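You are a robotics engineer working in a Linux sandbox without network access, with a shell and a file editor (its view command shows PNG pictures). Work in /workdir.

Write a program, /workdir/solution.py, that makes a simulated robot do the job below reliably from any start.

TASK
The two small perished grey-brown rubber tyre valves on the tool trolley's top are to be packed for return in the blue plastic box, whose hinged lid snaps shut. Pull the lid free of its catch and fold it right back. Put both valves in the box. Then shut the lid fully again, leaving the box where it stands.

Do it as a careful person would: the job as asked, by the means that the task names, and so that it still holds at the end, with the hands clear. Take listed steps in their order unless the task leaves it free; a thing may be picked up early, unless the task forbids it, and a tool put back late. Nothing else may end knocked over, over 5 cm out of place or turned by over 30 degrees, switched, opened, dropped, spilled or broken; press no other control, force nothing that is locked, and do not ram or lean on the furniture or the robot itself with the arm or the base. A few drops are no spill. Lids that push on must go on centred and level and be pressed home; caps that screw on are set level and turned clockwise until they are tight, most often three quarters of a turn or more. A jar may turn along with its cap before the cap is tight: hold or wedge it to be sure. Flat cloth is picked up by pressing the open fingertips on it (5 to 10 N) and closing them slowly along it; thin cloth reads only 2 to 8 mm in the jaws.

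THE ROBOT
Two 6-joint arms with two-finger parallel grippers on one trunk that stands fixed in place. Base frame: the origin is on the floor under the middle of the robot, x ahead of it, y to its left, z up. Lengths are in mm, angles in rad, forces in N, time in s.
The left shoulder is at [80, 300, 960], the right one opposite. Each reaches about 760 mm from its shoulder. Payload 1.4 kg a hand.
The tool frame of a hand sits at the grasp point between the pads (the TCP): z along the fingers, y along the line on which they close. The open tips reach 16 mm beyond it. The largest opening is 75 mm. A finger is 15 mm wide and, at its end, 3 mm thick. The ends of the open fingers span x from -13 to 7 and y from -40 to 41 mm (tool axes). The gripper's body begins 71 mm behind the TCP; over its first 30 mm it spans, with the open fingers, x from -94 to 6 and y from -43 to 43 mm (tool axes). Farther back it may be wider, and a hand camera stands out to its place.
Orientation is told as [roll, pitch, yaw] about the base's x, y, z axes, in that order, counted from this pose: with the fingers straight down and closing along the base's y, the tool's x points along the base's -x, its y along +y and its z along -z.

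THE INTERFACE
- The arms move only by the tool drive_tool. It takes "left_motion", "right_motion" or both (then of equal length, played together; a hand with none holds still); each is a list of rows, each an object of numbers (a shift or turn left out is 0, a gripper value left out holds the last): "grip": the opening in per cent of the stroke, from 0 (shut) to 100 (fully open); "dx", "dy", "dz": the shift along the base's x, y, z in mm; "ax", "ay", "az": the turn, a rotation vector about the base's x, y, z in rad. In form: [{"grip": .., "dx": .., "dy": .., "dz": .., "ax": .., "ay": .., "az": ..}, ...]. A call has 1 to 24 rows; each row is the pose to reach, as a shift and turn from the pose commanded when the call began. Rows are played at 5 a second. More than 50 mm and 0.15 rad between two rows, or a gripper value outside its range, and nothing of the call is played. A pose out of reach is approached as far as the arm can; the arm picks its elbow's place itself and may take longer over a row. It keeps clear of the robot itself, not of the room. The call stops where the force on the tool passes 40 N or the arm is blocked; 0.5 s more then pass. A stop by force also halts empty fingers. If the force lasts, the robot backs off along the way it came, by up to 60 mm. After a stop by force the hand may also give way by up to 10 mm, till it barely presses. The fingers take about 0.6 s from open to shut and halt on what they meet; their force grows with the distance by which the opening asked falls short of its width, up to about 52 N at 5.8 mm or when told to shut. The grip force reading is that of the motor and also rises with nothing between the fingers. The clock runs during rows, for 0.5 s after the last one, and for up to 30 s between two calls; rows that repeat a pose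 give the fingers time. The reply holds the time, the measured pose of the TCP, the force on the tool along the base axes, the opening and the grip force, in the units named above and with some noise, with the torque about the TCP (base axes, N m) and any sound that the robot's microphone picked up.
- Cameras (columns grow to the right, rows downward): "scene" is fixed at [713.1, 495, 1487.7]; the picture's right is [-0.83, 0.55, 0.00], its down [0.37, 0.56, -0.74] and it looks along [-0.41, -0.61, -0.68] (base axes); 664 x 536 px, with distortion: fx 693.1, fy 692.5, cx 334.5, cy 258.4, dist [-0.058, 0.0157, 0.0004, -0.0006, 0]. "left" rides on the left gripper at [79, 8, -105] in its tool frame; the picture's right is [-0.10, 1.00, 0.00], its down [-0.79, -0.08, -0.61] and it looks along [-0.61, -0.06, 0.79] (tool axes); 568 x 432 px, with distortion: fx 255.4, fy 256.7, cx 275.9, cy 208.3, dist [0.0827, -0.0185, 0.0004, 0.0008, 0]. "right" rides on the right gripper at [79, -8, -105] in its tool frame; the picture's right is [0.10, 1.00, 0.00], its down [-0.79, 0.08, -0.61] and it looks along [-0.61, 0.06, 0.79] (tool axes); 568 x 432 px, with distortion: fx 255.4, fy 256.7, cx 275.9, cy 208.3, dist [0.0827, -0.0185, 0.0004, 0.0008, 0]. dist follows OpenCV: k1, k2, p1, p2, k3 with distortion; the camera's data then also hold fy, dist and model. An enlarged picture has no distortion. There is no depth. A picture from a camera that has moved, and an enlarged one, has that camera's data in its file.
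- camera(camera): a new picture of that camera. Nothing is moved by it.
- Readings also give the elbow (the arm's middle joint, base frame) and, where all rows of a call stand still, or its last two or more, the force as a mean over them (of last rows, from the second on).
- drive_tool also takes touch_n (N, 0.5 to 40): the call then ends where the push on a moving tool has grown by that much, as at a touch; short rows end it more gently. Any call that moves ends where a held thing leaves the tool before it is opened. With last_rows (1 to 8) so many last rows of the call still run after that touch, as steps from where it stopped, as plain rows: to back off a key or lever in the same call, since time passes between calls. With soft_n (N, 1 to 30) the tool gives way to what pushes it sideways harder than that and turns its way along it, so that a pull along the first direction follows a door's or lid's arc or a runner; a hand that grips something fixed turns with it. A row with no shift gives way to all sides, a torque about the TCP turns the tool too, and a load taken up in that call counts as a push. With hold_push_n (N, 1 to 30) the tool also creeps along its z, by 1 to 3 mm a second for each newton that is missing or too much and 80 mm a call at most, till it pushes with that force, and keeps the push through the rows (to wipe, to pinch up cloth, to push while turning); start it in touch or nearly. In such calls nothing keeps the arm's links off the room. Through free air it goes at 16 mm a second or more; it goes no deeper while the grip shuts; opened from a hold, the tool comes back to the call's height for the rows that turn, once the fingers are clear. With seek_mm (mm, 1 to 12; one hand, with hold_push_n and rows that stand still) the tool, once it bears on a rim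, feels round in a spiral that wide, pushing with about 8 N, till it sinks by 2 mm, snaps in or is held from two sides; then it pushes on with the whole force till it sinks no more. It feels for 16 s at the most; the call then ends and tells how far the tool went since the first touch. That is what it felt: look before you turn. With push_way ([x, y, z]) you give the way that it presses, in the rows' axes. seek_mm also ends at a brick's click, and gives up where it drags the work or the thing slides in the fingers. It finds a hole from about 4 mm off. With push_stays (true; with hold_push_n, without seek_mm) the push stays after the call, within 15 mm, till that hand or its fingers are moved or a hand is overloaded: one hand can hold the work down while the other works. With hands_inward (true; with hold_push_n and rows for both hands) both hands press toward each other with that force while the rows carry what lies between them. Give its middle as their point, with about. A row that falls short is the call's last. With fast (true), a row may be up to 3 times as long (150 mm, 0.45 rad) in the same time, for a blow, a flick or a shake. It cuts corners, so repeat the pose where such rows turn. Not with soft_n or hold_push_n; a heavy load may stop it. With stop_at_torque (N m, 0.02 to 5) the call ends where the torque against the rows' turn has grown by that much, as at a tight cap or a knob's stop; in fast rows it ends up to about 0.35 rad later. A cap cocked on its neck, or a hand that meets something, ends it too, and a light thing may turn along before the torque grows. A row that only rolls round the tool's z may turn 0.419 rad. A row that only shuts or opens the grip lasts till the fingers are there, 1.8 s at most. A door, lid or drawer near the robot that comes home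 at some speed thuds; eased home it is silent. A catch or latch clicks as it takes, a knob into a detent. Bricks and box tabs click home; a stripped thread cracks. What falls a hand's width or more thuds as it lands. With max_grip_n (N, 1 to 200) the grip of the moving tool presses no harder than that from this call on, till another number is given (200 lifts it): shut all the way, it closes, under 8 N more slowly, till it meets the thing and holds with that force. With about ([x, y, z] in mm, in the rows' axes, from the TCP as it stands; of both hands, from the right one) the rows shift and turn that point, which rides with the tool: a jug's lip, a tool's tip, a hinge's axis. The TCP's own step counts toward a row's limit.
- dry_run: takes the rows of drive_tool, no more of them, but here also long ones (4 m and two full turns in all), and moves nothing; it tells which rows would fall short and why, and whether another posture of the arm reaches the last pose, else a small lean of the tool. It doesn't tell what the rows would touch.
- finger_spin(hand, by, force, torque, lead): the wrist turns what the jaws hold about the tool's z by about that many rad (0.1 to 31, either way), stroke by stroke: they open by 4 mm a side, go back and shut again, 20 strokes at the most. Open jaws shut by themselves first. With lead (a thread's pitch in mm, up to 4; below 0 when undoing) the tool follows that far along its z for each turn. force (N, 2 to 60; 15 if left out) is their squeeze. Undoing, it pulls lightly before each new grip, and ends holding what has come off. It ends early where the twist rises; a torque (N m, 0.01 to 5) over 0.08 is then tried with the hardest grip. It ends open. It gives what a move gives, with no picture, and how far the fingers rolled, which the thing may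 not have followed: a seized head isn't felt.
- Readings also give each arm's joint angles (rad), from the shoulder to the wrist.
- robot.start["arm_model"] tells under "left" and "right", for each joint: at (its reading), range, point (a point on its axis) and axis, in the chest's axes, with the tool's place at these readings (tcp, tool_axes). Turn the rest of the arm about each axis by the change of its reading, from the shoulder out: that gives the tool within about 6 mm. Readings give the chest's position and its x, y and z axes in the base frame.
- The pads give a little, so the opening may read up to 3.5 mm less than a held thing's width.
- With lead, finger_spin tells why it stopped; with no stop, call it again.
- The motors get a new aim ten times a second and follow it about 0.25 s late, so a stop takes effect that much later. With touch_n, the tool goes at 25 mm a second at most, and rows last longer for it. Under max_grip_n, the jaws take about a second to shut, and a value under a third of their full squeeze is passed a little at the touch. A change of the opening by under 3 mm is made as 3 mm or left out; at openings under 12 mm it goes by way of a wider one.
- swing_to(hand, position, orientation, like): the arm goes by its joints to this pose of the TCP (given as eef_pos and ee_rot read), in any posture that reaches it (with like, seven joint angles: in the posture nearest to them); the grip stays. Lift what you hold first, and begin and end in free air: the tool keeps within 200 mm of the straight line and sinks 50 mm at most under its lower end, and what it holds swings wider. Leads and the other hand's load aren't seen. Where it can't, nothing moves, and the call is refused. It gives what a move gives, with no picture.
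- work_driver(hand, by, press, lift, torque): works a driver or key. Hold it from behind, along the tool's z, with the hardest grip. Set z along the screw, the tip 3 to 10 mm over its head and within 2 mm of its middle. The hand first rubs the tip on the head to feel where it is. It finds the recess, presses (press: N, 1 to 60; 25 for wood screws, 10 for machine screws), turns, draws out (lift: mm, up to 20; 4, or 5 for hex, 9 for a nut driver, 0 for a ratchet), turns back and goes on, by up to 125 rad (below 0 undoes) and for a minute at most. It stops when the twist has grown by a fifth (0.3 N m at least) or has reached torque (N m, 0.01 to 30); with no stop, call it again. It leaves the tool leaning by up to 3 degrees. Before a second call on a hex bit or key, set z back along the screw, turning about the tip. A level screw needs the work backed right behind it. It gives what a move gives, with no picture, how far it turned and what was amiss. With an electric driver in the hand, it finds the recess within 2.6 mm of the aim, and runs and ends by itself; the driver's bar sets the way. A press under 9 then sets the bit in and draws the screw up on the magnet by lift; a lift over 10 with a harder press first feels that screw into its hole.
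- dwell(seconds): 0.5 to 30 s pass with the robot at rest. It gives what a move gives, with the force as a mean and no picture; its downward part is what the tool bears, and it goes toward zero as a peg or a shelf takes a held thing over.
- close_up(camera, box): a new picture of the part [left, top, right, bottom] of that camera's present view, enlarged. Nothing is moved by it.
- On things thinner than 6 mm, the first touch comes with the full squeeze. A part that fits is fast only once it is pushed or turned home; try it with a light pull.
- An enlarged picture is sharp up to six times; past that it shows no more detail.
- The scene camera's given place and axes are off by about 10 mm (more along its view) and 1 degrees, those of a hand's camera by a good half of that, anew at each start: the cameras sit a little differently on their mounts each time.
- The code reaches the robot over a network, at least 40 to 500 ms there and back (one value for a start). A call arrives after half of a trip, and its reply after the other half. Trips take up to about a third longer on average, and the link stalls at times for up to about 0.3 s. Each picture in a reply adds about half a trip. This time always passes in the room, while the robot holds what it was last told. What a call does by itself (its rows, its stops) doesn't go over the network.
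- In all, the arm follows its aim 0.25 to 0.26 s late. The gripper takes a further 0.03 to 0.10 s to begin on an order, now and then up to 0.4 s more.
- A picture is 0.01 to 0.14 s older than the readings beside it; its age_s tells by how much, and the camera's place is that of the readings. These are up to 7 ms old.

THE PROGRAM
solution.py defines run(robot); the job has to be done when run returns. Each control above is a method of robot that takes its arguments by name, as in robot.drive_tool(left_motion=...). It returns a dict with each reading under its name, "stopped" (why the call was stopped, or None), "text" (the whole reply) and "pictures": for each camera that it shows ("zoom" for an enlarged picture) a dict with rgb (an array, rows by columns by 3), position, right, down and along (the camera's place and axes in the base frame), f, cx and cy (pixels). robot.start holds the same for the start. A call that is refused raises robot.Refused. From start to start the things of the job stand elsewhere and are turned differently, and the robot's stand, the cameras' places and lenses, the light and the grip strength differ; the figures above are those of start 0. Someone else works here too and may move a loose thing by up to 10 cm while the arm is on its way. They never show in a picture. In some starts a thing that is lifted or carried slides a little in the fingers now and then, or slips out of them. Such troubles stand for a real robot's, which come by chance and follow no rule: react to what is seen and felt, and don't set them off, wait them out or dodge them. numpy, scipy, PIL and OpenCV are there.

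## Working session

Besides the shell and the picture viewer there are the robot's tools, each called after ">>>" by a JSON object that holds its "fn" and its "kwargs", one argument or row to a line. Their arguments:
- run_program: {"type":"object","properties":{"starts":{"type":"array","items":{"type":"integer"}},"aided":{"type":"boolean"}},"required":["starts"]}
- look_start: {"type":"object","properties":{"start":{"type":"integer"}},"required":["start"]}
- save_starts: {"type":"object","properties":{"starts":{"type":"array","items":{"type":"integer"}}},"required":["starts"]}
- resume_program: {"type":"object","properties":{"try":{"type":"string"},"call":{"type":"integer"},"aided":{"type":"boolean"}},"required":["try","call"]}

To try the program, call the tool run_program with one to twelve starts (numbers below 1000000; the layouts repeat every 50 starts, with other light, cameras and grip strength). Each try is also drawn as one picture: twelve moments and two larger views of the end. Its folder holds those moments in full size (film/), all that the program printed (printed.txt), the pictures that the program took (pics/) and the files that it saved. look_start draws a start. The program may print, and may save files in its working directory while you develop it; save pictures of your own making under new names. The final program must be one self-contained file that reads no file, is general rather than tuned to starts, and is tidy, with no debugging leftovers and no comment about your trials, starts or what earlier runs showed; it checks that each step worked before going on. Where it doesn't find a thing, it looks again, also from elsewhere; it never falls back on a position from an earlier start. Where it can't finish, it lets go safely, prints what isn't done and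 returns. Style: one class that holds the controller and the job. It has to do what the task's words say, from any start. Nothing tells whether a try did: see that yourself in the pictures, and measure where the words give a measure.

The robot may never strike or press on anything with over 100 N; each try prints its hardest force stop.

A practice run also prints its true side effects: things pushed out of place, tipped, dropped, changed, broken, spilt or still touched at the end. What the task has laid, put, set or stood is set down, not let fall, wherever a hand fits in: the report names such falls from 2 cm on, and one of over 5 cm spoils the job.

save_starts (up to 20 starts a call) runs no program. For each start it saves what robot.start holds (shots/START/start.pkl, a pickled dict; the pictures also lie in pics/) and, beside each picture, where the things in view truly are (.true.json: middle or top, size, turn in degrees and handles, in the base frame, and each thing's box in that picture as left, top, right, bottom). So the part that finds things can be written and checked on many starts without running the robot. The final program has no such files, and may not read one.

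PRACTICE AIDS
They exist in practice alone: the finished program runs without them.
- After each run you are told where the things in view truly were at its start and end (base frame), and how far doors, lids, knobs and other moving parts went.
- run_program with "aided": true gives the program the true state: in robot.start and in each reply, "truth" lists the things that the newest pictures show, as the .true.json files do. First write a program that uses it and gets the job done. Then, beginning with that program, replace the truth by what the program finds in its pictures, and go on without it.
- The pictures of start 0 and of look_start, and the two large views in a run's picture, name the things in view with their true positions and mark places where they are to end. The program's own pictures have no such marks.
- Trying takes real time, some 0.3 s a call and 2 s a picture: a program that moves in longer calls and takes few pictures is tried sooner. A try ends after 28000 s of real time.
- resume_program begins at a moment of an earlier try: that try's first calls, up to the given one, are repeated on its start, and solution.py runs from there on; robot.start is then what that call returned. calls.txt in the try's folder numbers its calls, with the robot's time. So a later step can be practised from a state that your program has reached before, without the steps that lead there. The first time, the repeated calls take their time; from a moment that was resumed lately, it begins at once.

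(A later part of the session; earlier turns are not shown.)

>>> {"fn": "run_program", "kwargs": {
  "starts": [40,41,42,43,44,45,46,47,48,49]
}}

```text
start 40: the program ran to its end; ended at 399 s after 240 calls; force stops 0; side effects: none; picture: runs/081_start40/film.png
truly, at the start (base frame, mm): lunch box lid middle [440.0, 109.0, 837.0], turned to -0.0 degrees (shut 0.0, open 105.0); perished snap-in valve middle [473.0, -50.0, 779.0], turned -133.0 degrees; perished snap-in valve middle [473.0, -99.0, 779.0], turned -172.0 degrees; leak finder bottle middle [470.0, -195.0, 865.0], turned -110.0 degrees; lunch box middle [437.0, 110.0, 791.0], turned 71.0 degrees; sockets drawer middle [438.0, 95.0, 676.0], slid to 0.0 (shut 0.0, open 349.0); paste brush middle [593.0, -23.0, 778.0], turned -98.0 degrees; spanners drawer middle [438.0, 95.0, 601.0], slid to 0.0 (shut 0.0, open 349.0); long tyre lever middle [690.0, 95.0, 777.0], turned -88.0 degrees; fire hose door middle [551.0, -584.0, 1152.0], turned to 0.0 degrees (shut 0.0, open 70.0); valves drawer middle [431.0, 95.0, 510.0], slid to 0.0 (shut 0.0, open 349.0)
truly, at the end (base frame, mm): lunch box lid middle [438.0, 113.0, 837.0], turned to -0.0 degrees (shut 0.0, open 105.0); leak finder bottle middle [470.0, -195.0, 865.0], turned -110.0 degrees; lunch box middle [435.0, 114.0, 791.0], turned 72.0 degrees; fire hose nozzle middle [620.0, -415.0, 975.0], turned -90.0 degrees; fire hose door middle [551.0, -584.0, 1152.0], turned to 0.0 degrees (shut 0.0, open 70.0)
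truly, parts that move: lunch box lid turns from 0 (shut) to 105 (open) degrees: -0 at the start, -0 to 105 on the way, -0 at the end; sockets drawer slides from 0 (shut) to 349 (open) mm: 0 at the start, 0 to 0 on the way, 0 at the end; spanners drawer slides from 0 (shut) to 349 (open) mm: 0 at the start, 0 to 0 on the way, 0 at the end; fire hose door turns from 0 (shut) to 70 (open) degrees: 0 at the start, 0 to 0 on the way, 0 at the end; valves drawer slides from 0 (shut) to 349 (open) mm: 0 at the start, 0 to 0 on the way, 0 at the end; air tools drawer slides from 0 (shut) to 349 (open) mm: 0 at the start, 0 to 0 on the way, 0 at the end; found parts drawer slides from 0 (shut) to 120 (open) mm: 0 at the start, 0 to 0 on the way, 0 at the end; green air seal drawer slides from 0 (shut) to 120 (open) mm: -0 at the start, -0 to -0 on the way, -0 at the end

start 41: the program ran to its end; ended at 369 s after 263 calls; force stops 0; side effects: none; picture: runs/081_start41/film.png
truly, at the start (base frame, mm): lunch box lid middle [598.0, 125.0, 837.0], turned to -0.0 degrees (shut 0.0, open 105.0); perished snap-in valve middle [573.0, -150.0, 779.0], turned -133.0 degrees; perished snap-in valve middle [573.0, -199.0, 779.0], turned -172.0 degrees; leak finder bottle middle [570.0, -295.0, 865.0], turned -110.0 degrees; lunch box middle [598.0, 122.0, 791.0], turned 170.0 degrees; paste brush middle [693.0, -123.0, 778.0], turned -98.0 degrees; sockets drawer middle [538.0, -5.0, 676.0], slid to 0.0 (shut 0.0, open 349.0); spanners drawer middle [538.0, -5.0, 601.0], slid to 0.0 (shut 0.0, open 349.0)
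truly, at the end (base frame, mm): lunch box lid middle [596.0, 127.0, 837.0], turned to -0.0 degrees (shut 0.0, open 105.0); leak finder bottle middle [570.0, -295.0, 865.0], turned -110.0 degrees
truly, parts that move: lunch box lid turns from 0 (shut) to 105 (open) degrees: -0 at the start, -0 to 105 on the way, -0 at the end; sockets drawer slides from 0 (shut) to 349 (open) mm: 0 at the start, 0 to 0 on the way, 0 at the end; spanners drawer slides from 0 (shut) to 349 (open) mm: 0 at the start, 0 to 0 on the way, 0 at the end; valves drawer slides from 0 (shut) to 349 (open) mm: 0 at the start, 0 to 0 on the way, 0 at the end; air tools drawer slides from 0 (shut) to 349 (open) mm: 0 at the start, 0 to 0 on the way, 0 at the end; found parts drawer slides from 0 (shut) to 120 (open) mm: 0 at the start, 0 to 0 on the way, 0 at the end

start 42: the program ran to its end; ended at 358 s after 248 calls; force stops 0; side effects: none; picture: runs/081_start42/film.png
truly, at the start (base frame, mm): lunch box lid middle [513.0, 184.0, 837.0], turned to -0.0 degrees (shut 0.0, open 105.0); perished snap-in valve middle [573.0, -150.0, 779.0], turned -133.0 degrees; perished snap-in valve middle [573.0, -199.0, 779.0], turned -172.0 degrees; leak finder bottle middle [570.0, -295.0, 865.0], turned -110.0 degrees; lunch box middle [516.0, 183.0, 791.0], turned -101.0 degrees; paste brush middle [693.0, -123.0, 778.0], turned -98.0 degrees; sockets drawer middle [538.0, -5.0, 676.0], slid to 0.0 (shut 0.0, open 349.0); spanners drawer middle [538.0, -5.0, 601.0], slid to 0.0 (shut 0.0, open 349.0)
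truly, at the end (base frame, mm): lunch box lid middle [514.0, 188.0, 837.0], turned to -0.0 degrees (shut 0.0, open 105.0); leak finder bottle middle [570.0, -295.0, 865.0], turned -110.0 degrees; lunch box middle [517.0, 188.0, 791.0], turned -102.0 degrees
truly, parts that move: lunch box lid turns from 0 (shut) to 105 (open) degrees: -0 at the start, -0 to 105 on the way, -0 at the end; sockets drawer slides from 0 (shut) to 349 (open) mm: 0 at the start, 0 to 0 on the way, 0 at the end; spanners drawer slides from 0 (shut) to 349 (open) mm: 0 at the start, 0 to 0 on the way, 0 at the end; valves drawer slides from 0 (shut) to 349 (open) mm: 0 at the start, 0 to 0 on the way, 0 at the end; found parts drawer slides from 0 (shut) to 120 (open) mm: 0 at the start, 0 to 0 on the way, 0 at the end; air tools drawer slides from 0 (shut) to 349 (open) mm: 0 at the start, 0 to 0 on the way, 0 at the end; green air seal drawer slides from 0 (shut) to 120 (open) mm: -0 at the start, -0 to -0 on the way, -0 at the end; purple hub ring drawer slides from 0 (shut) to 120 (open) mm: 0 at the start, 0 to 0 on the way, 0 at the end

start 43: the program ran to its end; ended at 348 s after 251 calls; force stops 0; side effects: none; picture: runs/081_start43/film.png
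truly, at the start (base frame, mm): lunch box lid middle [535.0, 169.0, 837.0], turned to -0.0 degrees (shut 0.0, open 105.0); perished snap-in valve middle [523.0, -100.0, 779.0], turned -133.0 degrees; perished snap-in valve middle [523.0, -149.0, 779.0], turned -172.0 degrees; leak finder bottle middle [520.0, -245.0, 865.0], turned -110.0 degrees; lunch box middle [535.0, 166.0, 791.0], turned -178.0 degrees; sockets drawer middle [488.0, 45.0, 676.0], slid to 0.0 (shut 0.0, open 349.0); paste brush middle [643.0, -73.0, 778.0], turned -98.0 degrees; spanners drawer middle [488.0, 45.0, 601.0], slid to 0.0 (shut 0.0, open 349.0); long tyre lever middle [740.0, 45.0, 777.0], turned -88.0 degrees
truly, at the end (base frame, mm): lunch box lid middle [526.0, 159.0, 837.0], turned to -0.0 degrees (shut 0.0, open 105.0); leak finder bottle middle [520.0, -245.0, 865.0], turned -110.0 degrees; lunch box middle [526.0, 156.0, 791.0], turned -179.0 degrees
truly, parts that move: lunch box lid turns from 0 (shut) to 105 (open) degrees: -0 at the start, -0 to 105 on the way, -0 at the end; sockets drawer slides from 0 (shut) to 349 (open) mm: 0 at the start, 0 to 0 on the way, 0 at the end; spanners drawer slides from 0 (shut) to 349 (open) mm: 0 at the start, 0 to 0 on the way, 0 at the end; valves drawer slides from 0 (shut) to 349 (open) mm: 0 at the start, 0 to 0 on the way, 0 at the end; found parts drawer slides from 0 (shut) to 120 (open) mm: 0 at the start, 0 to 0 on the way, 0 at the end; air tools drawer slides from 0 (shut) to 349 (open) mm: 0 at the start, 0 to 0 on the way, 0 at the end; green air seal drawer slides from 0 (shut) to 120 (open) mm: -0 at the start, -0 to -0 on the way, -0 at the end; purple hub ring drawer slides from 0 (shut) to 120 (open) mm: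 0 at the start, 0 to 0 on the way, 0 at the end

start 44: the program ran to its end; ended at 433 s after 278 calls; force stops 0; side effects: none; picture: runs/081_start44/film.png
truly, at the start (base frame, mm): lunch box lid middle [552.0, 197.0, 837.0], turned to -0.0 degrees (shut 0.0, open 105.0); perished snap-in valve middle [573.0, -150.0, 779.0], turned -133.0 degrees; perished snap-in valve middle [573.0, -199.0, 779.0], turned -172.0 degrees; leak finder bottle middle [570.0, -295.0, 865.0], turned -110.0 degrees; lunch box middle [551.0, 194.0, 791.0], turned 163.0 degrees; paste brush middle [693.0, -123.0, 778.0], turned -98.0 degrees; sockets drawer middle [538.0, -5.0, 676.0], slid to 0.0 (shut 0.0, open 349.0); spanners drawer middle [538.0, -5.0, 601.0], slid to 0.0 (shut 0.0, open 349.0)
truly, at the end (base frame, mm): lunch box lid middle [548.0, 189.0, 837.0], turned to -0.0 degrees (shut 0.0, open 105.0); leak finder bottle middle [570.0, -295.0, 865.0], turned -110.0 degrees; lunch box middle [547.0, 186.0, 791.0], turned 160.0 degrees
truly, parts that move: lunch box lid turns from 0 (shut) to 105 (open) degrees: -0 at the start, -0 to 105 on the way, -0 at the end; sockets drawer slides from 0 (shut) to 349 (open) mm: 0 at the start, 0 to 0 on the way, 0 at the end; spanners drawer slides from 0 (shut) to 349 (open) mm: 0 at the start, 0 to 0 on the way, 0 at the end; found parts drawer slides from 0 (shut) to 120 (open) mm: 0 at the start, 0 to 0 on the way, 0 at the end; valves drawer slides from 0 (shut) to 349 (open) mm: 0 at the start, 0 to 0 on the way, 0 at the end; green air seal drawer slides from 0 (shut) to 120 (open) mm: -0 at the start, -0 to -0 on the way, -0 at the end; air tools drawer slides from 0 (shut) to 349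 (open) mm: 0 at the start, 0 to 0 on the way, 0 at the end; purple hub ring drawer slides from 0 (shut) to 120 (open) mm: 0 at the start, 0 to 0 on the way, 0 at the end

start 45: the program ran to its end; ended at 284 s after 181 calls; force stops 0; side effects: none; picture: runs/081_start45/film.png
truly, at the start (base frame, mm): lunch box lid middle [466.0, 184.0, 837.0], turned to -0.0 degrees (shut 0.0, open 105.0); perished snap-in valve middle [523.0, -100.0, 779.0], turned -133.0 degrees; perished snap-in valve middle [523.0, -149.0, 779.0], turned -172.0 degrees; leak finder bottle middle [520.0, -245.0, 865.0], turned -110.0 degrees; lunch box middle [468.0, 186.0, 791.0], turned -50.0 degrees; sockets drawer middle [488.0, 45.0, 676.0], slid to 0.0 (shut 0.0, open 349.0); paste brush middle [643.0, -73.0, 778.0], turned -98.0 degrees; spanners drawer middle [488.0, 45.0, 601.0], slid to 0.0 (shut 0.0, open 349.0); long tyre lever middle [740.0, 45.0, 777.0], turned -88.0 degrees
truly, at the end (base frame, mm): lunch box lid middle [467.0, 184.0, 837.0], turned to -0.0 degrees (shut 0.0, open 105.0); leak finder bottle middle [520.0, -245.0, 865.0], turned -110.0 degrees; lunch box middle [469.0, 186.0, 791.0], turned -53.0 degrees
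truly, parts that move: lunch box lid turns from 0 (shut) to 105 (open) degrees: -0 at the start, -0 to 105 on the way, -0 at the end; sockets drawer slides from 0 (shut) to 349 (open) mm: 0 at the start, 0 to 0 on the way, 0 at the end; spanners drawer slides from 0 (shut) to 349 (open) mm: 0 at the start, 0 to 0 on the way, 0 at the end; valves drawer slides from 0 (shut) to 349 (open) mm: 0 at the start, 0 to 0 on the way, 0 at the end; purple hub ring drawer slides from 0 (shut) to 120 (open) mm: 0 at the start, 0 to 0 on the way, 0 at the end; air tools drawer slides from 0 (shut) to 349 (open) mm: 0 at the start, 0 to 0 on the way, 0 at the end; old nuts drawer slides from 0 (shut) to 120 (open) mm: 0 at the start, 0 to 0 on the way, 0 at the end; small tube patch drawer slides from 0 (shut) to 120 (open) mm: 0 at the start, 0 to 0 on the way, 0 at the end

start 46: the program ran to its end; ended at 322 s after 200 calls; force stops 0; side effects: none; picture: runs/081_start46/film.png
truly, at the start (base frame, mm): lunch box lid middle [456.0, 76.0, 837.0], turned to -0.0 degrees (shut 0.0, open 105.0); perished snap-in valve middle [523.0, -100.0, 779.0], turned -133.0 degrees; perished snap-in valve middle [523.0, -149.0, 779.0], turned -172.0 degrees; leak finder bottle middle [520.0, -245.0, 865.0], turned -110.0 degrees; lunch box middle [459.0, 76.0, 791.0], turned -83.0 degrees; sockets drawer middle [488.0, 45.0, 676.0], slid to 0.0 (shut 0.0, open 349.0); paste brush middle [643.0, -73.0, 778.0], turned -98.0 degrees; spanners drawer middle [488.0, 45.0, 601.0], slid to 0.0 (shut 0.0, open 349.0); long tyre lever middle [740.0, 45.0, 777.0], turned -88.0 degrees
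truly, at the end (base frame, mm): lunch box lid middle [461.0, 75.0, 837.0], turned to -0.0 degrees (shut 0.0, open 105.0); leak finder bottle middle [520.0, -245.0, 865.0], turned -110.0 degrees; lunch box middle [464.0, 76.0, 791.0], turned -83.0 degrees
truly, parts that move: lunch box lid turns from 0 (shut) to 105 (open) degrees: -0 at the start, -0 to 105 on the way, -0 at the end; sockets drawer slides from 0 (shut) to 349 (open) mm: 0 at the start, 0 to 0 on the way, 0 at the end; spanners drawer slides from 0 (shut) to 349 (open) mm: 0 at the start, 0 to 0 on the way, 0 at the end; valves drawer slides from 0 (shut) to 349 (open) mm: 0 at the start, 0 to 0 on the way, 0 at the end; air tools drawer slides from 0 (shut) to 349 (open) mm: 0 at the start, 0 to 0 on the way, 0 at the end; found parts drawer slides from 0 (shut) to 120 (open) mm: 0 at the start, 0 to 0 on the way, 0 at the end

start 47: the program ran to its end; ended at 361 s after 245 calls; force stops 1, the hardest at 40 N; side effects: none; picture: runs/081_start47/film.png
truly, at the start (base frame, mm): lunch box lid middle [611.0, 153.0, 837.0], turned to -0.0 degrees (shut 0.0, open 105.0); perished snap-in valve middle [573.0, -150.0, 779.0], turned -133.0 degrees; perished snap-in valve middle [573.0, -199.0, 779.0], turned -172.0 degrees; leak finder bottle middle [570.0, -295.0, 865.0], turned -110.0 degrees; lunch box middle [608.0, 153.0, 791.0], turned 86.0 degrees; paste brush middle [693.0, -123.0, 778.0], turned -98.0 degrees; sockets drawer middle [538.0, -5.0, 676.0], slid to 0.0 (shut 0.0, open 349.0); spanners drawer middle [538.0, -5.0, 601.0], slid to 0.0 (shut 0.0, open 349.0)
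truly, at the end (base frame, mm): lunch box lid middle [609.0, 159.0, 837.0], turned to -0.0 degrees (shut 0.0, open 105.0); leak finder bottle middle [570.0, -295.0, 865.0], turned -110.0 degrees; lunch box middle [606.0, 159.0, 791.0], turned 85.0 degrees
truly, parts that move: lunch box lid turns from 0 (shut) to 105 (open) degrees: -0 at the start, -0 to 105 on the way, -0 at the end; sockets drawer slides from 0 (shut) to 349 (open) mm: 0 at the start, 0 to 0 on the way, 0 at the end; spanners drawer slides from 0 (shut) to 349 (open) mm: 0 at the start, 0 to 0 on the way, 0 at the end; valves drawer slides from 0 (shut) to 349 (open) mm: 0 at the start, 0 to 0 on the way, 0 at the end; found parts drawer slides from 0 (shut) to 120 (open) mm: 0 at the start, 0 to 0 on the way, 0 at the end; green air seal drawer slides from 0 (shut) to 120 (open) mm: -0 at the start, -0 to -0 on the way, -0 at the end; purple hub ring drawer slides from 0 (shut) to 120 (open) mm: 0 at the start, 0 to 0 on the way, 0 at the end; air tools drawer slides from 0 (shut) to 349 (open) mm: 0 at the start, 0 to 0 on the way, 0 at the end

start 48: the program ran to its end; ended at 308 s after 168 calls; force stops 0; side effects: none; picture: runs/081_start48/film.png
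truly, at the start (base frame, mm): lunch box lid middle [566.0, 201.0, 837.0], turned to -0.0 degrees (shut 0.0, open 105.0); perished snap-in valve middle [523.0, -100.0, 779.0], turned -133.0 degrees; perished snap-in valve middle [523.0, -149.0, 779.0], turned -172.0 degrees; leak finder bottle middle [520.0, -245.0, 865.0], turned -110.0 degrees; lunch box middle [567.0, 204.0, 791.0], turned -16.0 degrees; sockets drawer middle [488.0, 45.0, 676.0], slid to 0.0 (shut 0.0, open 349.0); paste brush middle [643.0, -73.0, 778.0], turned -98.0 degrees; spanners drawer middle [488.0, 45.0, 601.0], slid to 0.0 (shut 0.0, open 349.0); long tyre lever middle [740.0, 45.0, 777.0], turned -88.0 degrees
truly, at the end (base frame, mm): lunch box lid middle [561.0, 203.0, 837.0], turned to -0.0 degrees (shut 0.0, open 105.0); leak finder bottle middle [520.0, -245.0, 865.0], turned -110.0 degrees; lunch box middle [562.0, 206.0, 791.0], turned -17.0 degrees
truly, parts that move: lunch box lid turns from 0 (shut) to 105 (open) degrees: -0 at the start, -0 to 105 on the way, -0 at the end; sockets drawer slides from 0 (shut) to 349 (open) mm: 0 at the start, 0 to 0 on the way, 0 at the end; spanners drawer slides from 0 (shut) to 349 (open) mm: 0 at the start, 0 to 0 on the way, 0 at the end; purple hub ring drawer slides from 0 (shut) to 120 (open) mm: 0 at the start, 0 to 0 on the way, 0 at the end; small tube patch drawer slides from 0 (shut) to 120 (open) mm: 0 at the start, 0 to 0 on the way, 0 at the end; valves drawer slides from 0 (shut) to 349 (open) mm: 0 at the start, 0 to 0 on the way, 0 at the end; air tools drawer slides from 0 (shut) to 349 (open) mm: 0 at the start, 0 to 0 on the way, 0 at the end; found parts drawer slides from 0 (shut) to 120 (open) mm: 0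 at the start, 0 to 0 on the way, 0 at the end

start 49: the program ran to its end; ended at 318 s after 222 calls; force stops 0; side effects: none; picture: runs/081_start49/film.png
truly, at the start (base frame, mm): lunch box lid middle [557.0, 192.0, 837.0], turned to -0.0 degrees (shut 0.0, open 105.0); perished snap-in valve middle [573.0, -100.0, 779.0], turned -133.0 degrees; perished snap-in valve middle [573.0, -149.0, 779.0], turned -172.0 degrees; leak finder bottle middle [570.0, -245.0, 865.0], turned -110.0 degrees; lunch box middle [554.0, 193.0, 791.0], turned 76.0 degrees; sockets drawer middle [538.0, 45.0, 676.0], slid to 0.0 (shut 0.0, open 349.0); paste brush middle [693.0, -73.0, 778.0], turned -98.0 degrees; spanners drawer middle [538.0, 45.0, 601.0], slid to 0.0 (shut 0.0, open 349.0)
truly, at the end (base frame, mm): lunch box lid middle [562.0, 200.0, 837.0], turned to -0.0 degrees (shut 0.0, open 105.0); leak finder bottle middle [570.0, -245.0, 865.0], turned -110.0 degrees; lunch box middle [559.0, 200.0, 791.0], turned 78.0 degrees
truly, parts that move: lunch box lid turns from 0 (shut) to 105 (open) degrees: -0 at the start, -0 to 105 on the way, -0 at the end; sockets drawer slides from 0 (shut) to 349 (open) mm: 0 at the start, 0 to 0 on the way, 0 at the end; spanners drawer slides from 0 (shut) to 349 (open) mm: 0 at the start, 0 to 0 on the way, 0 at the end; valves drawer slides from 0 (shut) to 349 (open) mm: 0 at the start, 0 to 0 on the way, 0 at the end; air tools drawer slides from 0 (shut) to 349 (open) mm: 0 at the start, 0 to 0 on the way, 0 at the end; purple hub ring drawer slides from 0 (shut) to 120 (open) mm: 0 at the start, 0 to 0 on the way, 0 at the end; found parts drawer slides from 0 (shut) to 120 (open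) mm: 0 at the start, 0 to 0 on the way, 0 at the end
```

```bash
cd /workdir; md5sum solution.py; cat tmp/inside.py; ls runs | tail -25; ls runs/081_start40 runs/081_start40/pics | head -100
```

```text
5d2dd550fa5e027f92d804c2656e7a7a  solution.py
# sheet of the last left picture of each run that looks into the open box
import sys,glob,os,json,cv2,numpy as np
from scipy import ndimage
tiles=[]
for run in sorted(glob.glob('../runs/%s_*'%sys.argv[1])):
    best=None
    for f in sorted(glob.glob(run+'/pics/*_left.png')):
        J=json.load(open(f[:-3]+'json'))
        if J['position'][2]<1080 or J['along'][2]>-0.7: continue
        im=cv2.imread(f); b,g,r=cv2.GaussianBlur(im,(0,0),.8).astype(float).transpose(2,0,1)
        m=ndimage.binary_opening((b>1.25*np.maximum(r,g))&(b-r>30)|((b>235)&(b-r>15)),iterations=2); L,n=ndimage.label(m)
        if not n: continue
        k=np.bincount(L[230:,150:420].ravel(),minlength=2)[1:].argmax()+1; m=L==k; holes=ndimage.binary_fill_holes(m)&~m
        if ndimage.binary_opening(holes&(b<200)).sum()>60:
            v,u=np.argwhere(holes).mean(0); best=f,im,u,v
    f,im,u,v=best; t=cv2.resize(cv2.getRectSubPix(im,(180,150),(u,v)),None,fx=1.7,fy=1.7,interpolation=cv2.INTER_CUBIC)
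    cv2.putText(t,run.split('start')[1]+':'+os.path.basename(f)[:3],(4,18),0,.6,(0,255,0),2); tiles.append(t)
while len(tiles)%5: tiles.append(tiles[0]*0)
cv2.imwrite('m.png',np.vstack([np.hstack(tiles[i:i+5]) for i in range(0,len(tiles),5)]))
077_start216
077_start224
077_start225
078_start225
079_start225
080_start30
080_start31
080_start32
080_start33
080_start34
080_start35
080_start36
080_start37
080_start38
080_start39
081_start40
081_start41
081_start42
081_start43
081_start44
081_start45
081_start46
081_start47
081_start48
081_start49
runs/081_start40:
calls.txt
film
film.png
pics
printed.txt
solution.py

runs/081_start40/pics:
000_left.json
000_left.png
000_right.json
000_right.png
000_scene.json
000_scene.png
002_left.json
002_left.png
003_right.json
003_right.png
006_left.json
006_left.png
007_right.json
007_right.png
011_left.json
011_left.png
015_left.json
015_left.png
017_left.json
017_left.png
020_left.json
020_left.png
022_left.json
022_left.png
025_left.json
025_left.png
027_left.json
027_left.png
031_right.json
031_right.png
034_right.json
034_right.png
036_right.json
036_right.png
039_right.json
039_right.png
043_left.json
043_left.png
046_left.json
046_left.png
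047_right.json
047_right.png
051_left.json
051_left.png
053_left.json
053_left.png
055_left.json
055_left.png
058_left.json
058_left.png
060_left.json
060_left.png
062_left.json
062_left.png
065_left.json
065_left.png
066_right.json
066_right.png
068_left.json
068_left.png
069_right.json
069_right.png
072_left.json
072_left.png
073_right.json
073_right.png
075_left.json
075_left.png
076_right.json
076_right.png
078_left.json
078_left.png
080_right.json
080_right.png
082_left.json
082_left.png
083_right.json
083_right.png
086_left.json
086_left.png
087_right.json
087_right.png
090_left.json
090_left.png
091_right.json
091_right.png
096_right.json
096_right.png
115_right.json
115_right.png
122_right.json
```

```bash
cd /workdir/tmp; sed -i "s/ or J\['along'\]\[2\]>-0.7//; s/b>1.25/b>1.18/" inside.py; python inside.py 081; ls -la m.png; grep -n "def " ../solution.py | head -120; ls ../runs/080_start39/pics/*left.png | tail -30
```

```text
-rw-r--r-- 1 agent agent 970724 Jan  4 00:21 m.png
70:def pose(turn=np.eye(3), place=(0, 0, 0)):
76:def rot(vector):
80:def shift(x=0.0, y=0.0, z=0.0):
84:def turn(axis, degrees):
88:def apply(T, points):
92:def twist(A, B):
97:def nudge(step):
102:def nudge_of(T):
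106:def moved(T, step):
110:def wrap(degrees):
114:def heading(vector):
118:def flat(spot):
123:def near(spot, other, distance):
127:def pointing(at, bearing, tilt, roll=0.0, point=TIP):
134:def block(xs, ys, zs):
138:def hull_of(mask):
145:def outline(inset, z, steps=6):
152:def rod(x, z, radius, ys):
157:def swing_of(lid):
161:def box_parts(lid=0.0):
171:def beside_box(points):
176:def hand_parts(gap):
185:def hand_points(gap):
187:    def fill(part, *counts):
199:    def __init__(self, robot):
224:    def read_arm(self, hand):
234:    def chain(self, hand, joints, state=None):
249:    def solve(self, hand, target, state, seed=None, margin=0.01):
274:    def reaches(self, hand, target, margin=0.06, room=0.0):
279:    def reading(self, hand):
283:    def joints(self, hand, T=None):
287:    def tool(self, hand):
290:    def gap(self, hand):
293:    def drive(self, paths, gaps=None, **options):
314:    def unjam(self, hand):
325:    def follow(self, plans, gaps=None, rest=0, learn=True, **options):
354:    def plan(self, hand, stages):
364:    def line(start, end, stride=35.0, force=np.zeros(3)):
369:    def move(self, hand, *targets, stride=35.0, gap=None, within=None, **options):
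381:    def joint_line(self, hand, start, end):
387:    def press(self, stages, gaps=None, rest=1, **options):
394:    def picture(self, hand):
400:    def view_from(self, hand, shot):
414:    def eye(self, view, state=None):
420:    def through_lens(view, local):
427:    def project(self, view, points):
430:    def seat_camera(self, views):
450:    def unproject(view, pixels):
453:    def on_plane(self, view, pixels, height):
459:    def cover(self, view, parts):
466:    def sample(self, view, points, image):
474:    def blue(view, expected=True):
488:    def box_edge(self, view, expected):
511:    def match(edge, parts, box_to_camera):
532:    def fit(self, view, edge, model, spread, lid=0.0):
541:            def misses(parameters):
552:    def explain(self, view, lid=0.0, learn=True):
555:        def relative(state):
580:    def box_pixels(self, view, box, lid=0.0):
585:    def box(self):
588:    def against_mat(self, view, mat):
607:    def bare_mat(self):
610:    def chart(self, mat):
623:    def chart_bottle(self):
634:    def on_map(layer, points):
638:    def room(self, points, box=True, sink=0.0):
650:    def clearance(self, T, gap=0.0, box=True, sink=0.0):
655:    def elbow_room(self, hand, joints):
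660:    def route_lack(self, hand, route, gap):
667:    def travel(self, targets, gaps=None):
683:    def park(self, *hands):
690:    def wake(self):
702:    def look(self, hand, target, distance=340.0, roll=0.0, tilt=0):
713:    def patch(self, view, mask):
719:    def blue_patches(self, view, lid=0.0):
728:    def suppose(self, spot, doubt):
734:    def recognise(self, view, lid=0.0, facing=None):
752:    def search_box(self):
764:    def face_front(self):
777:    def survey(self):
801:    def glance(self, *hands):
805:    def lid_seen(self, view, angles):
813:    def jostled(self, doubt):
817:    def locate(self, angles=None):
831:    def approach(self, spot, targets, gaps):
843:    def home(self):
862:    def least_tilt(self, hand, place):
873:    def within_reach(self, hand, T, point=TIP):
881:    def prong(self, hand, spot, hold, away=0.0, up=0.0):
892:    def can_squeeze(self, spot, hold):
902:    def way(start, end):
906:    def stroke(self, route):
915:    def slide(self, hold, route):
918:        def stage(hand, spot, force=0.0, away=0.0, up=0.0):
952:    def bring(self, goal, pivot, arrived):
971:    def peg(self, spot, x=-70.0, z=-4.0):
977:    def pry(spot, x, z, tilt, gap=0.0):
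983:    def under_lid(spot, angle, gap=0.0):
989:    def behind_lid(self, spot, angle):
994:    def before_seam(self, spot, back=0.0):
997:    def reaches_seam(self):
1000:    def can_work(self, spot, spare=0):
1011:    def work_spot(self):
1022:    def present_box(self):
1030:    def stand_peg(self):
1047:    def lift_peg(self):
1054:    def seam(self, view):
1065:    def face_seam(self):
1073:    def tips(self, spot, gap=0.0):
1077:    def peg_tips(self, spot):
1080:    def slipped_in(self, spot):
1084:    def lean(self, spot, steps, gap=NIP_GAP):
1098:    def spring_catch(self, push):
1123:    def draw_back(self):
1132:    def slip_under(self):
1149:    def raise_lid(self):
1168:    def tip_lid_back(self):
1177:    def open_lid(self):
1189:    def lower_lid(self):
1210:    def thumb(self, height):
../runs/080_start39/pics/005_left.png
../runs/080_start39/pics/010_left.png
../runs/080_start39/pics/014_left.png
../runs/080_start39/pics/016_left.png
../runs/080_start39/pics/019_left.png
../runs/080_start39/pics/021_left.png
../runs/080_start39/pics/024_left.png
../runs/080_start39/pics/026_left.png
../runs/080_start39/pics/041_left.png
../runs/080_start39/pics/044_left.png
../runs/080_start39/pics/048_left.png
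../runs/080_start39/pics/051_left.png
../runs/080_start39/pics/053_left.png
../runs/080_start39/pics/055_left.png
../runs/080_start39/pics/059_left.png
../runs/080_start39/pics/102_left.png
../runs/080_start39/pics/117_left.png
../runs/080_start39/pics/125_left.png
../runs/080_start39/pics/142_left.png
../runs/080_start39/pics/150_left.png
../runs/080_start39/pics/153_left.png
../runs/080_start39/pics/161_left.png
../runs/080_start39/pics/168_left.png
../runs/080_start39/pics/176_left.png
../runs/080_start39/pics/178_left.png
../runs/080_start39/pics/182_left.png
../runs/080_start39/pics/184_left.png
../runs/080_start39/pics/186_left.png
../runs/080_start39/pics/189_left.png
../runs/080_start39/pics/193_left.png
```

View /workdir/tmp/m.png

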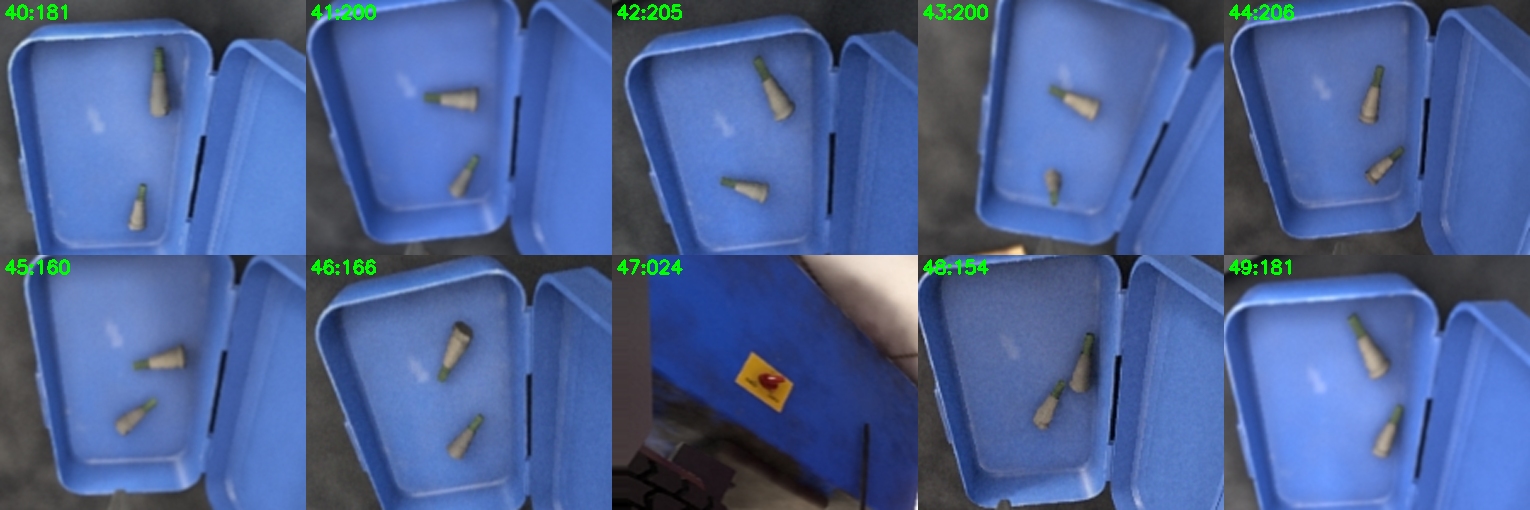

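```bash
cd /workdir/tmp; cat > last.py <<'E'
import glob,cv2,os,numpy as np
rows=[]
for run in ['080_start39','081_start47']:
    fs=sorted(glob.glob('../runs/%s/pics/*_left.png'%run))[-15:]
    t=[]
    for f in fs:
        im=cv2.resize(cv2.imread(f),None,fx=.6,fy=.6,interpolation=cv2.INTER_AREA)
        cv2.putText(im,run[-2:]+':'+os.path.basename(f)[:3],(4,18),0,.6,(0,255,0),2); t.append(im)
    rows+=[np.hstack(t[i:i+5]) for i in range(0,15,5)]
cv2.imwrite('m2.png',np.vstack(rows))
E
python last.py; cat ../runs/080_start39/printed.txt ../runs/081_start47/printed.txt
```

```text
(no output)
```

View /workdir/tmp/m2.png

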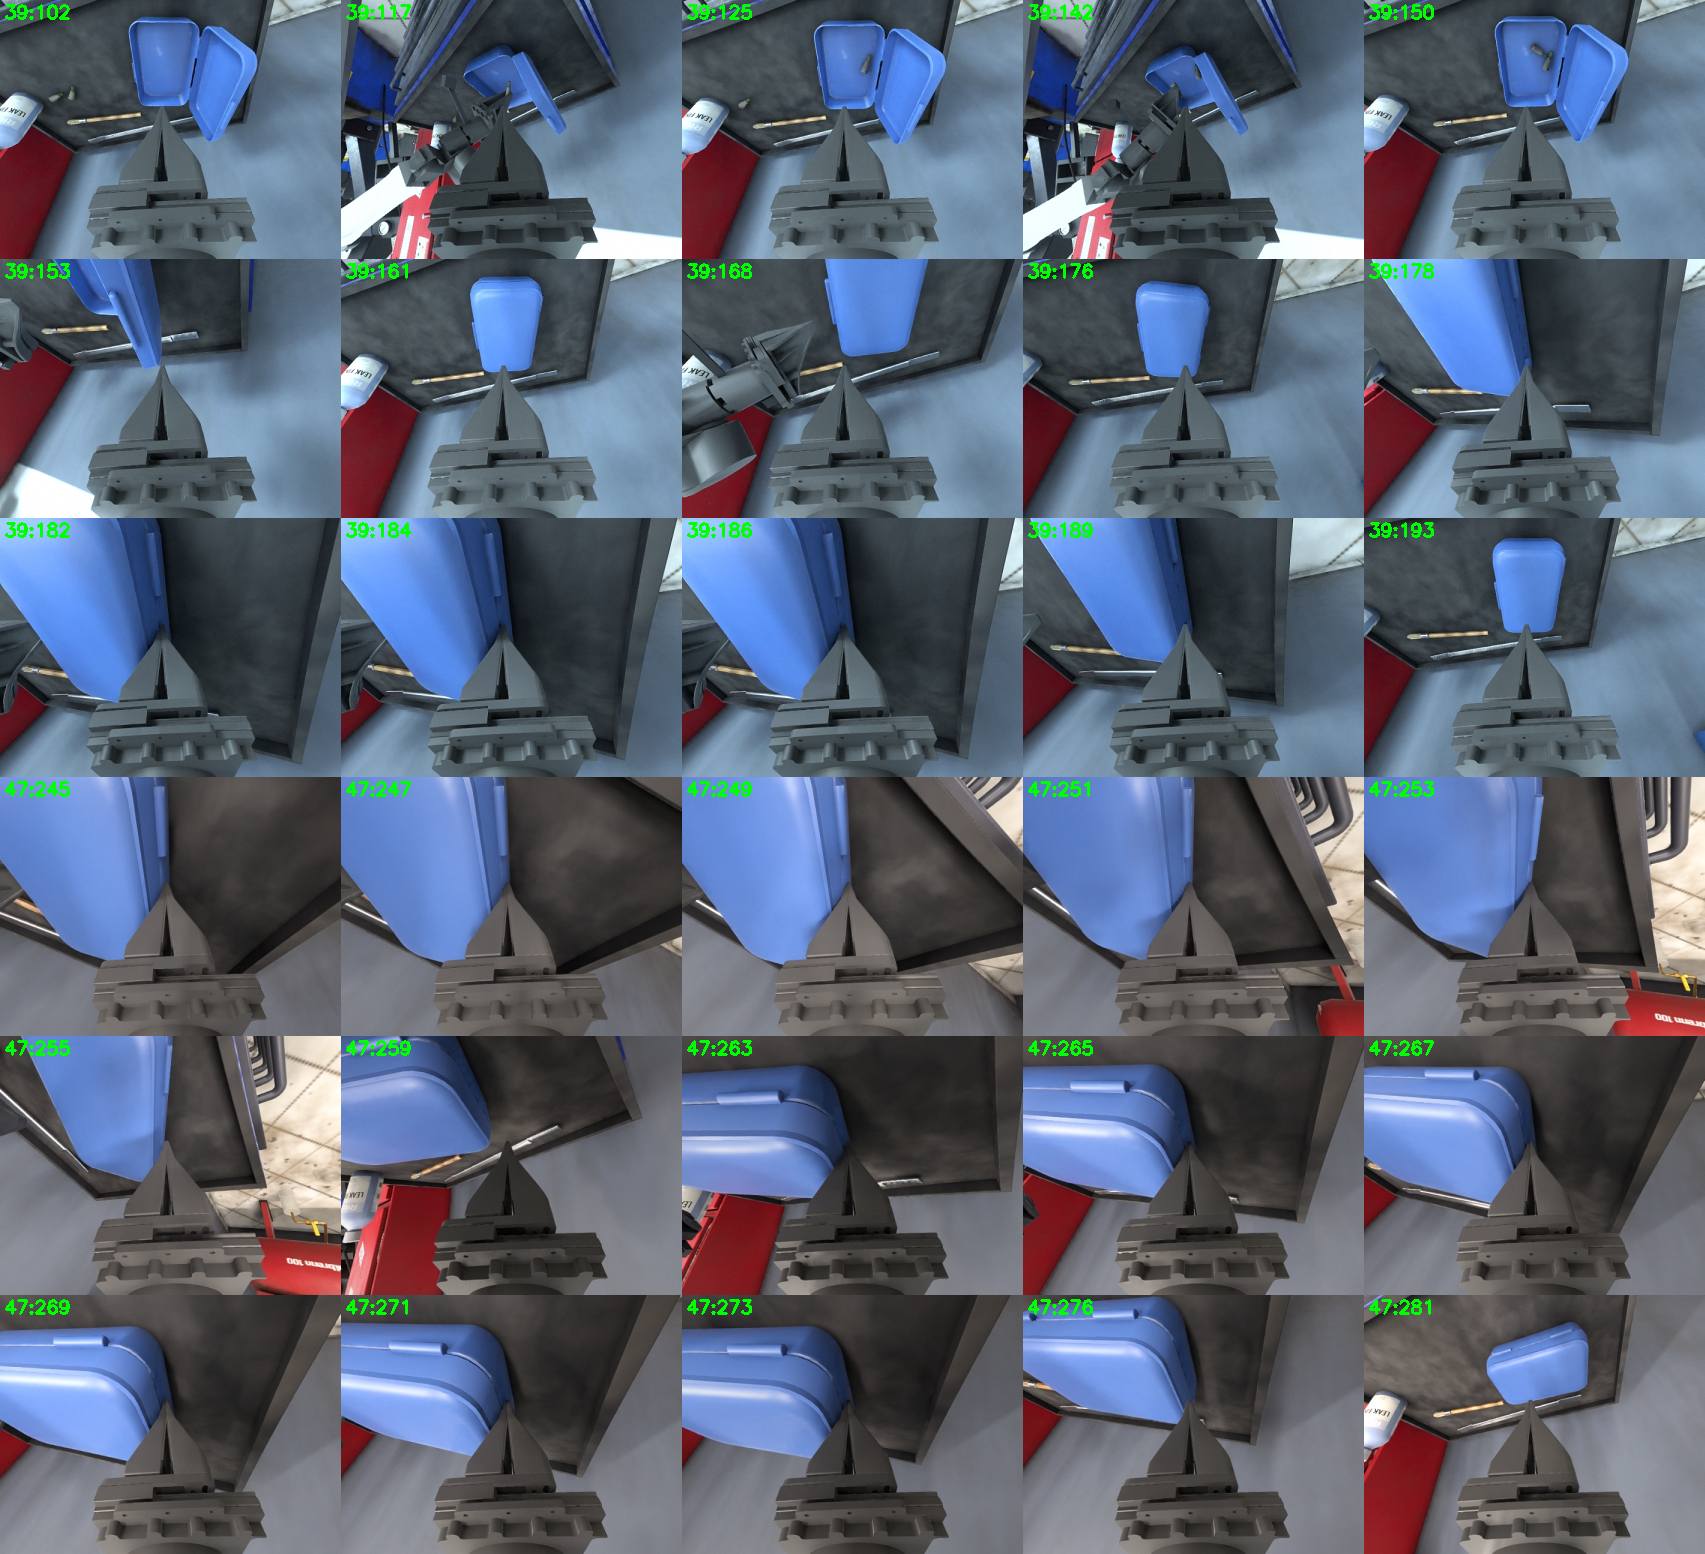

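```bash
cd /workdir/tmp; sed -i "s/\['080_start39','081_start47'\]/['081_start47']/; s/\[-15:\]/[-32:-17]/" last.py; python last.py; cd ..; for d in runs/080_* runs/081_*; do md5sum $d/solution.py; done | cut -c1-32 | sort | uniq -c; md5sum solution.py; grep -n -i "stop" runs/080_start34/calls.txt runs/080_start35/calls.txt runs/080_start36/calls.txt runs/081_start47/calls.txt | head; head -5 runs/081_start47/calls.txt
```

```text
     20 5d2dd550fa5e027f92d804c2656e7a7a
5d2dd550fa5e027f92d804c2656e7a7a  solution.py
1 1.9 s drive_tool
2 2.0 s camera
3 2.2 s camera
4 4.9 s drive_tool
5 5.0 s camera
```

View /workdir/tmp/m2.png

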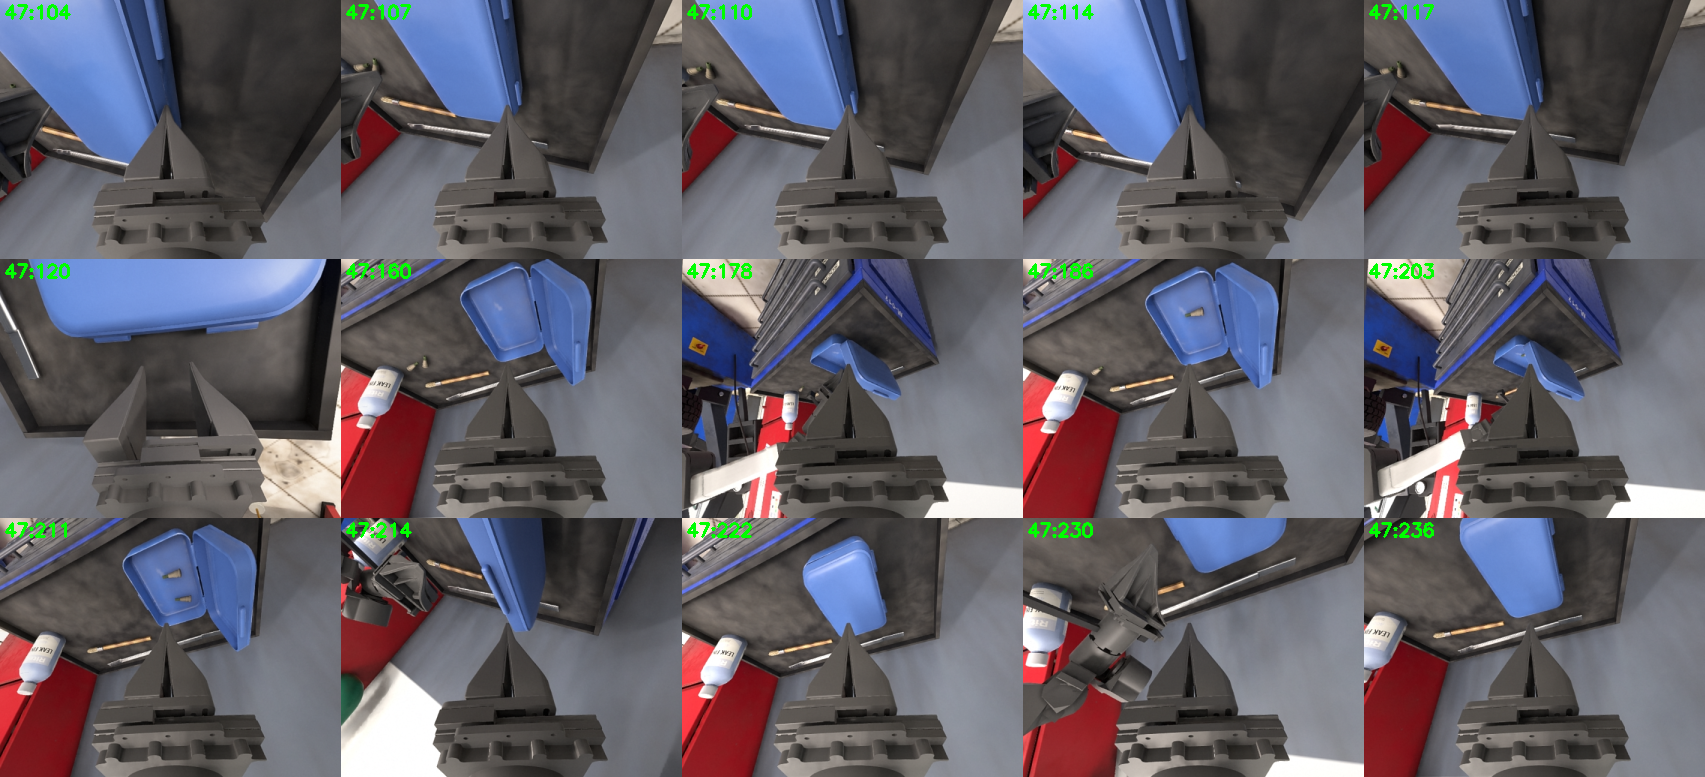

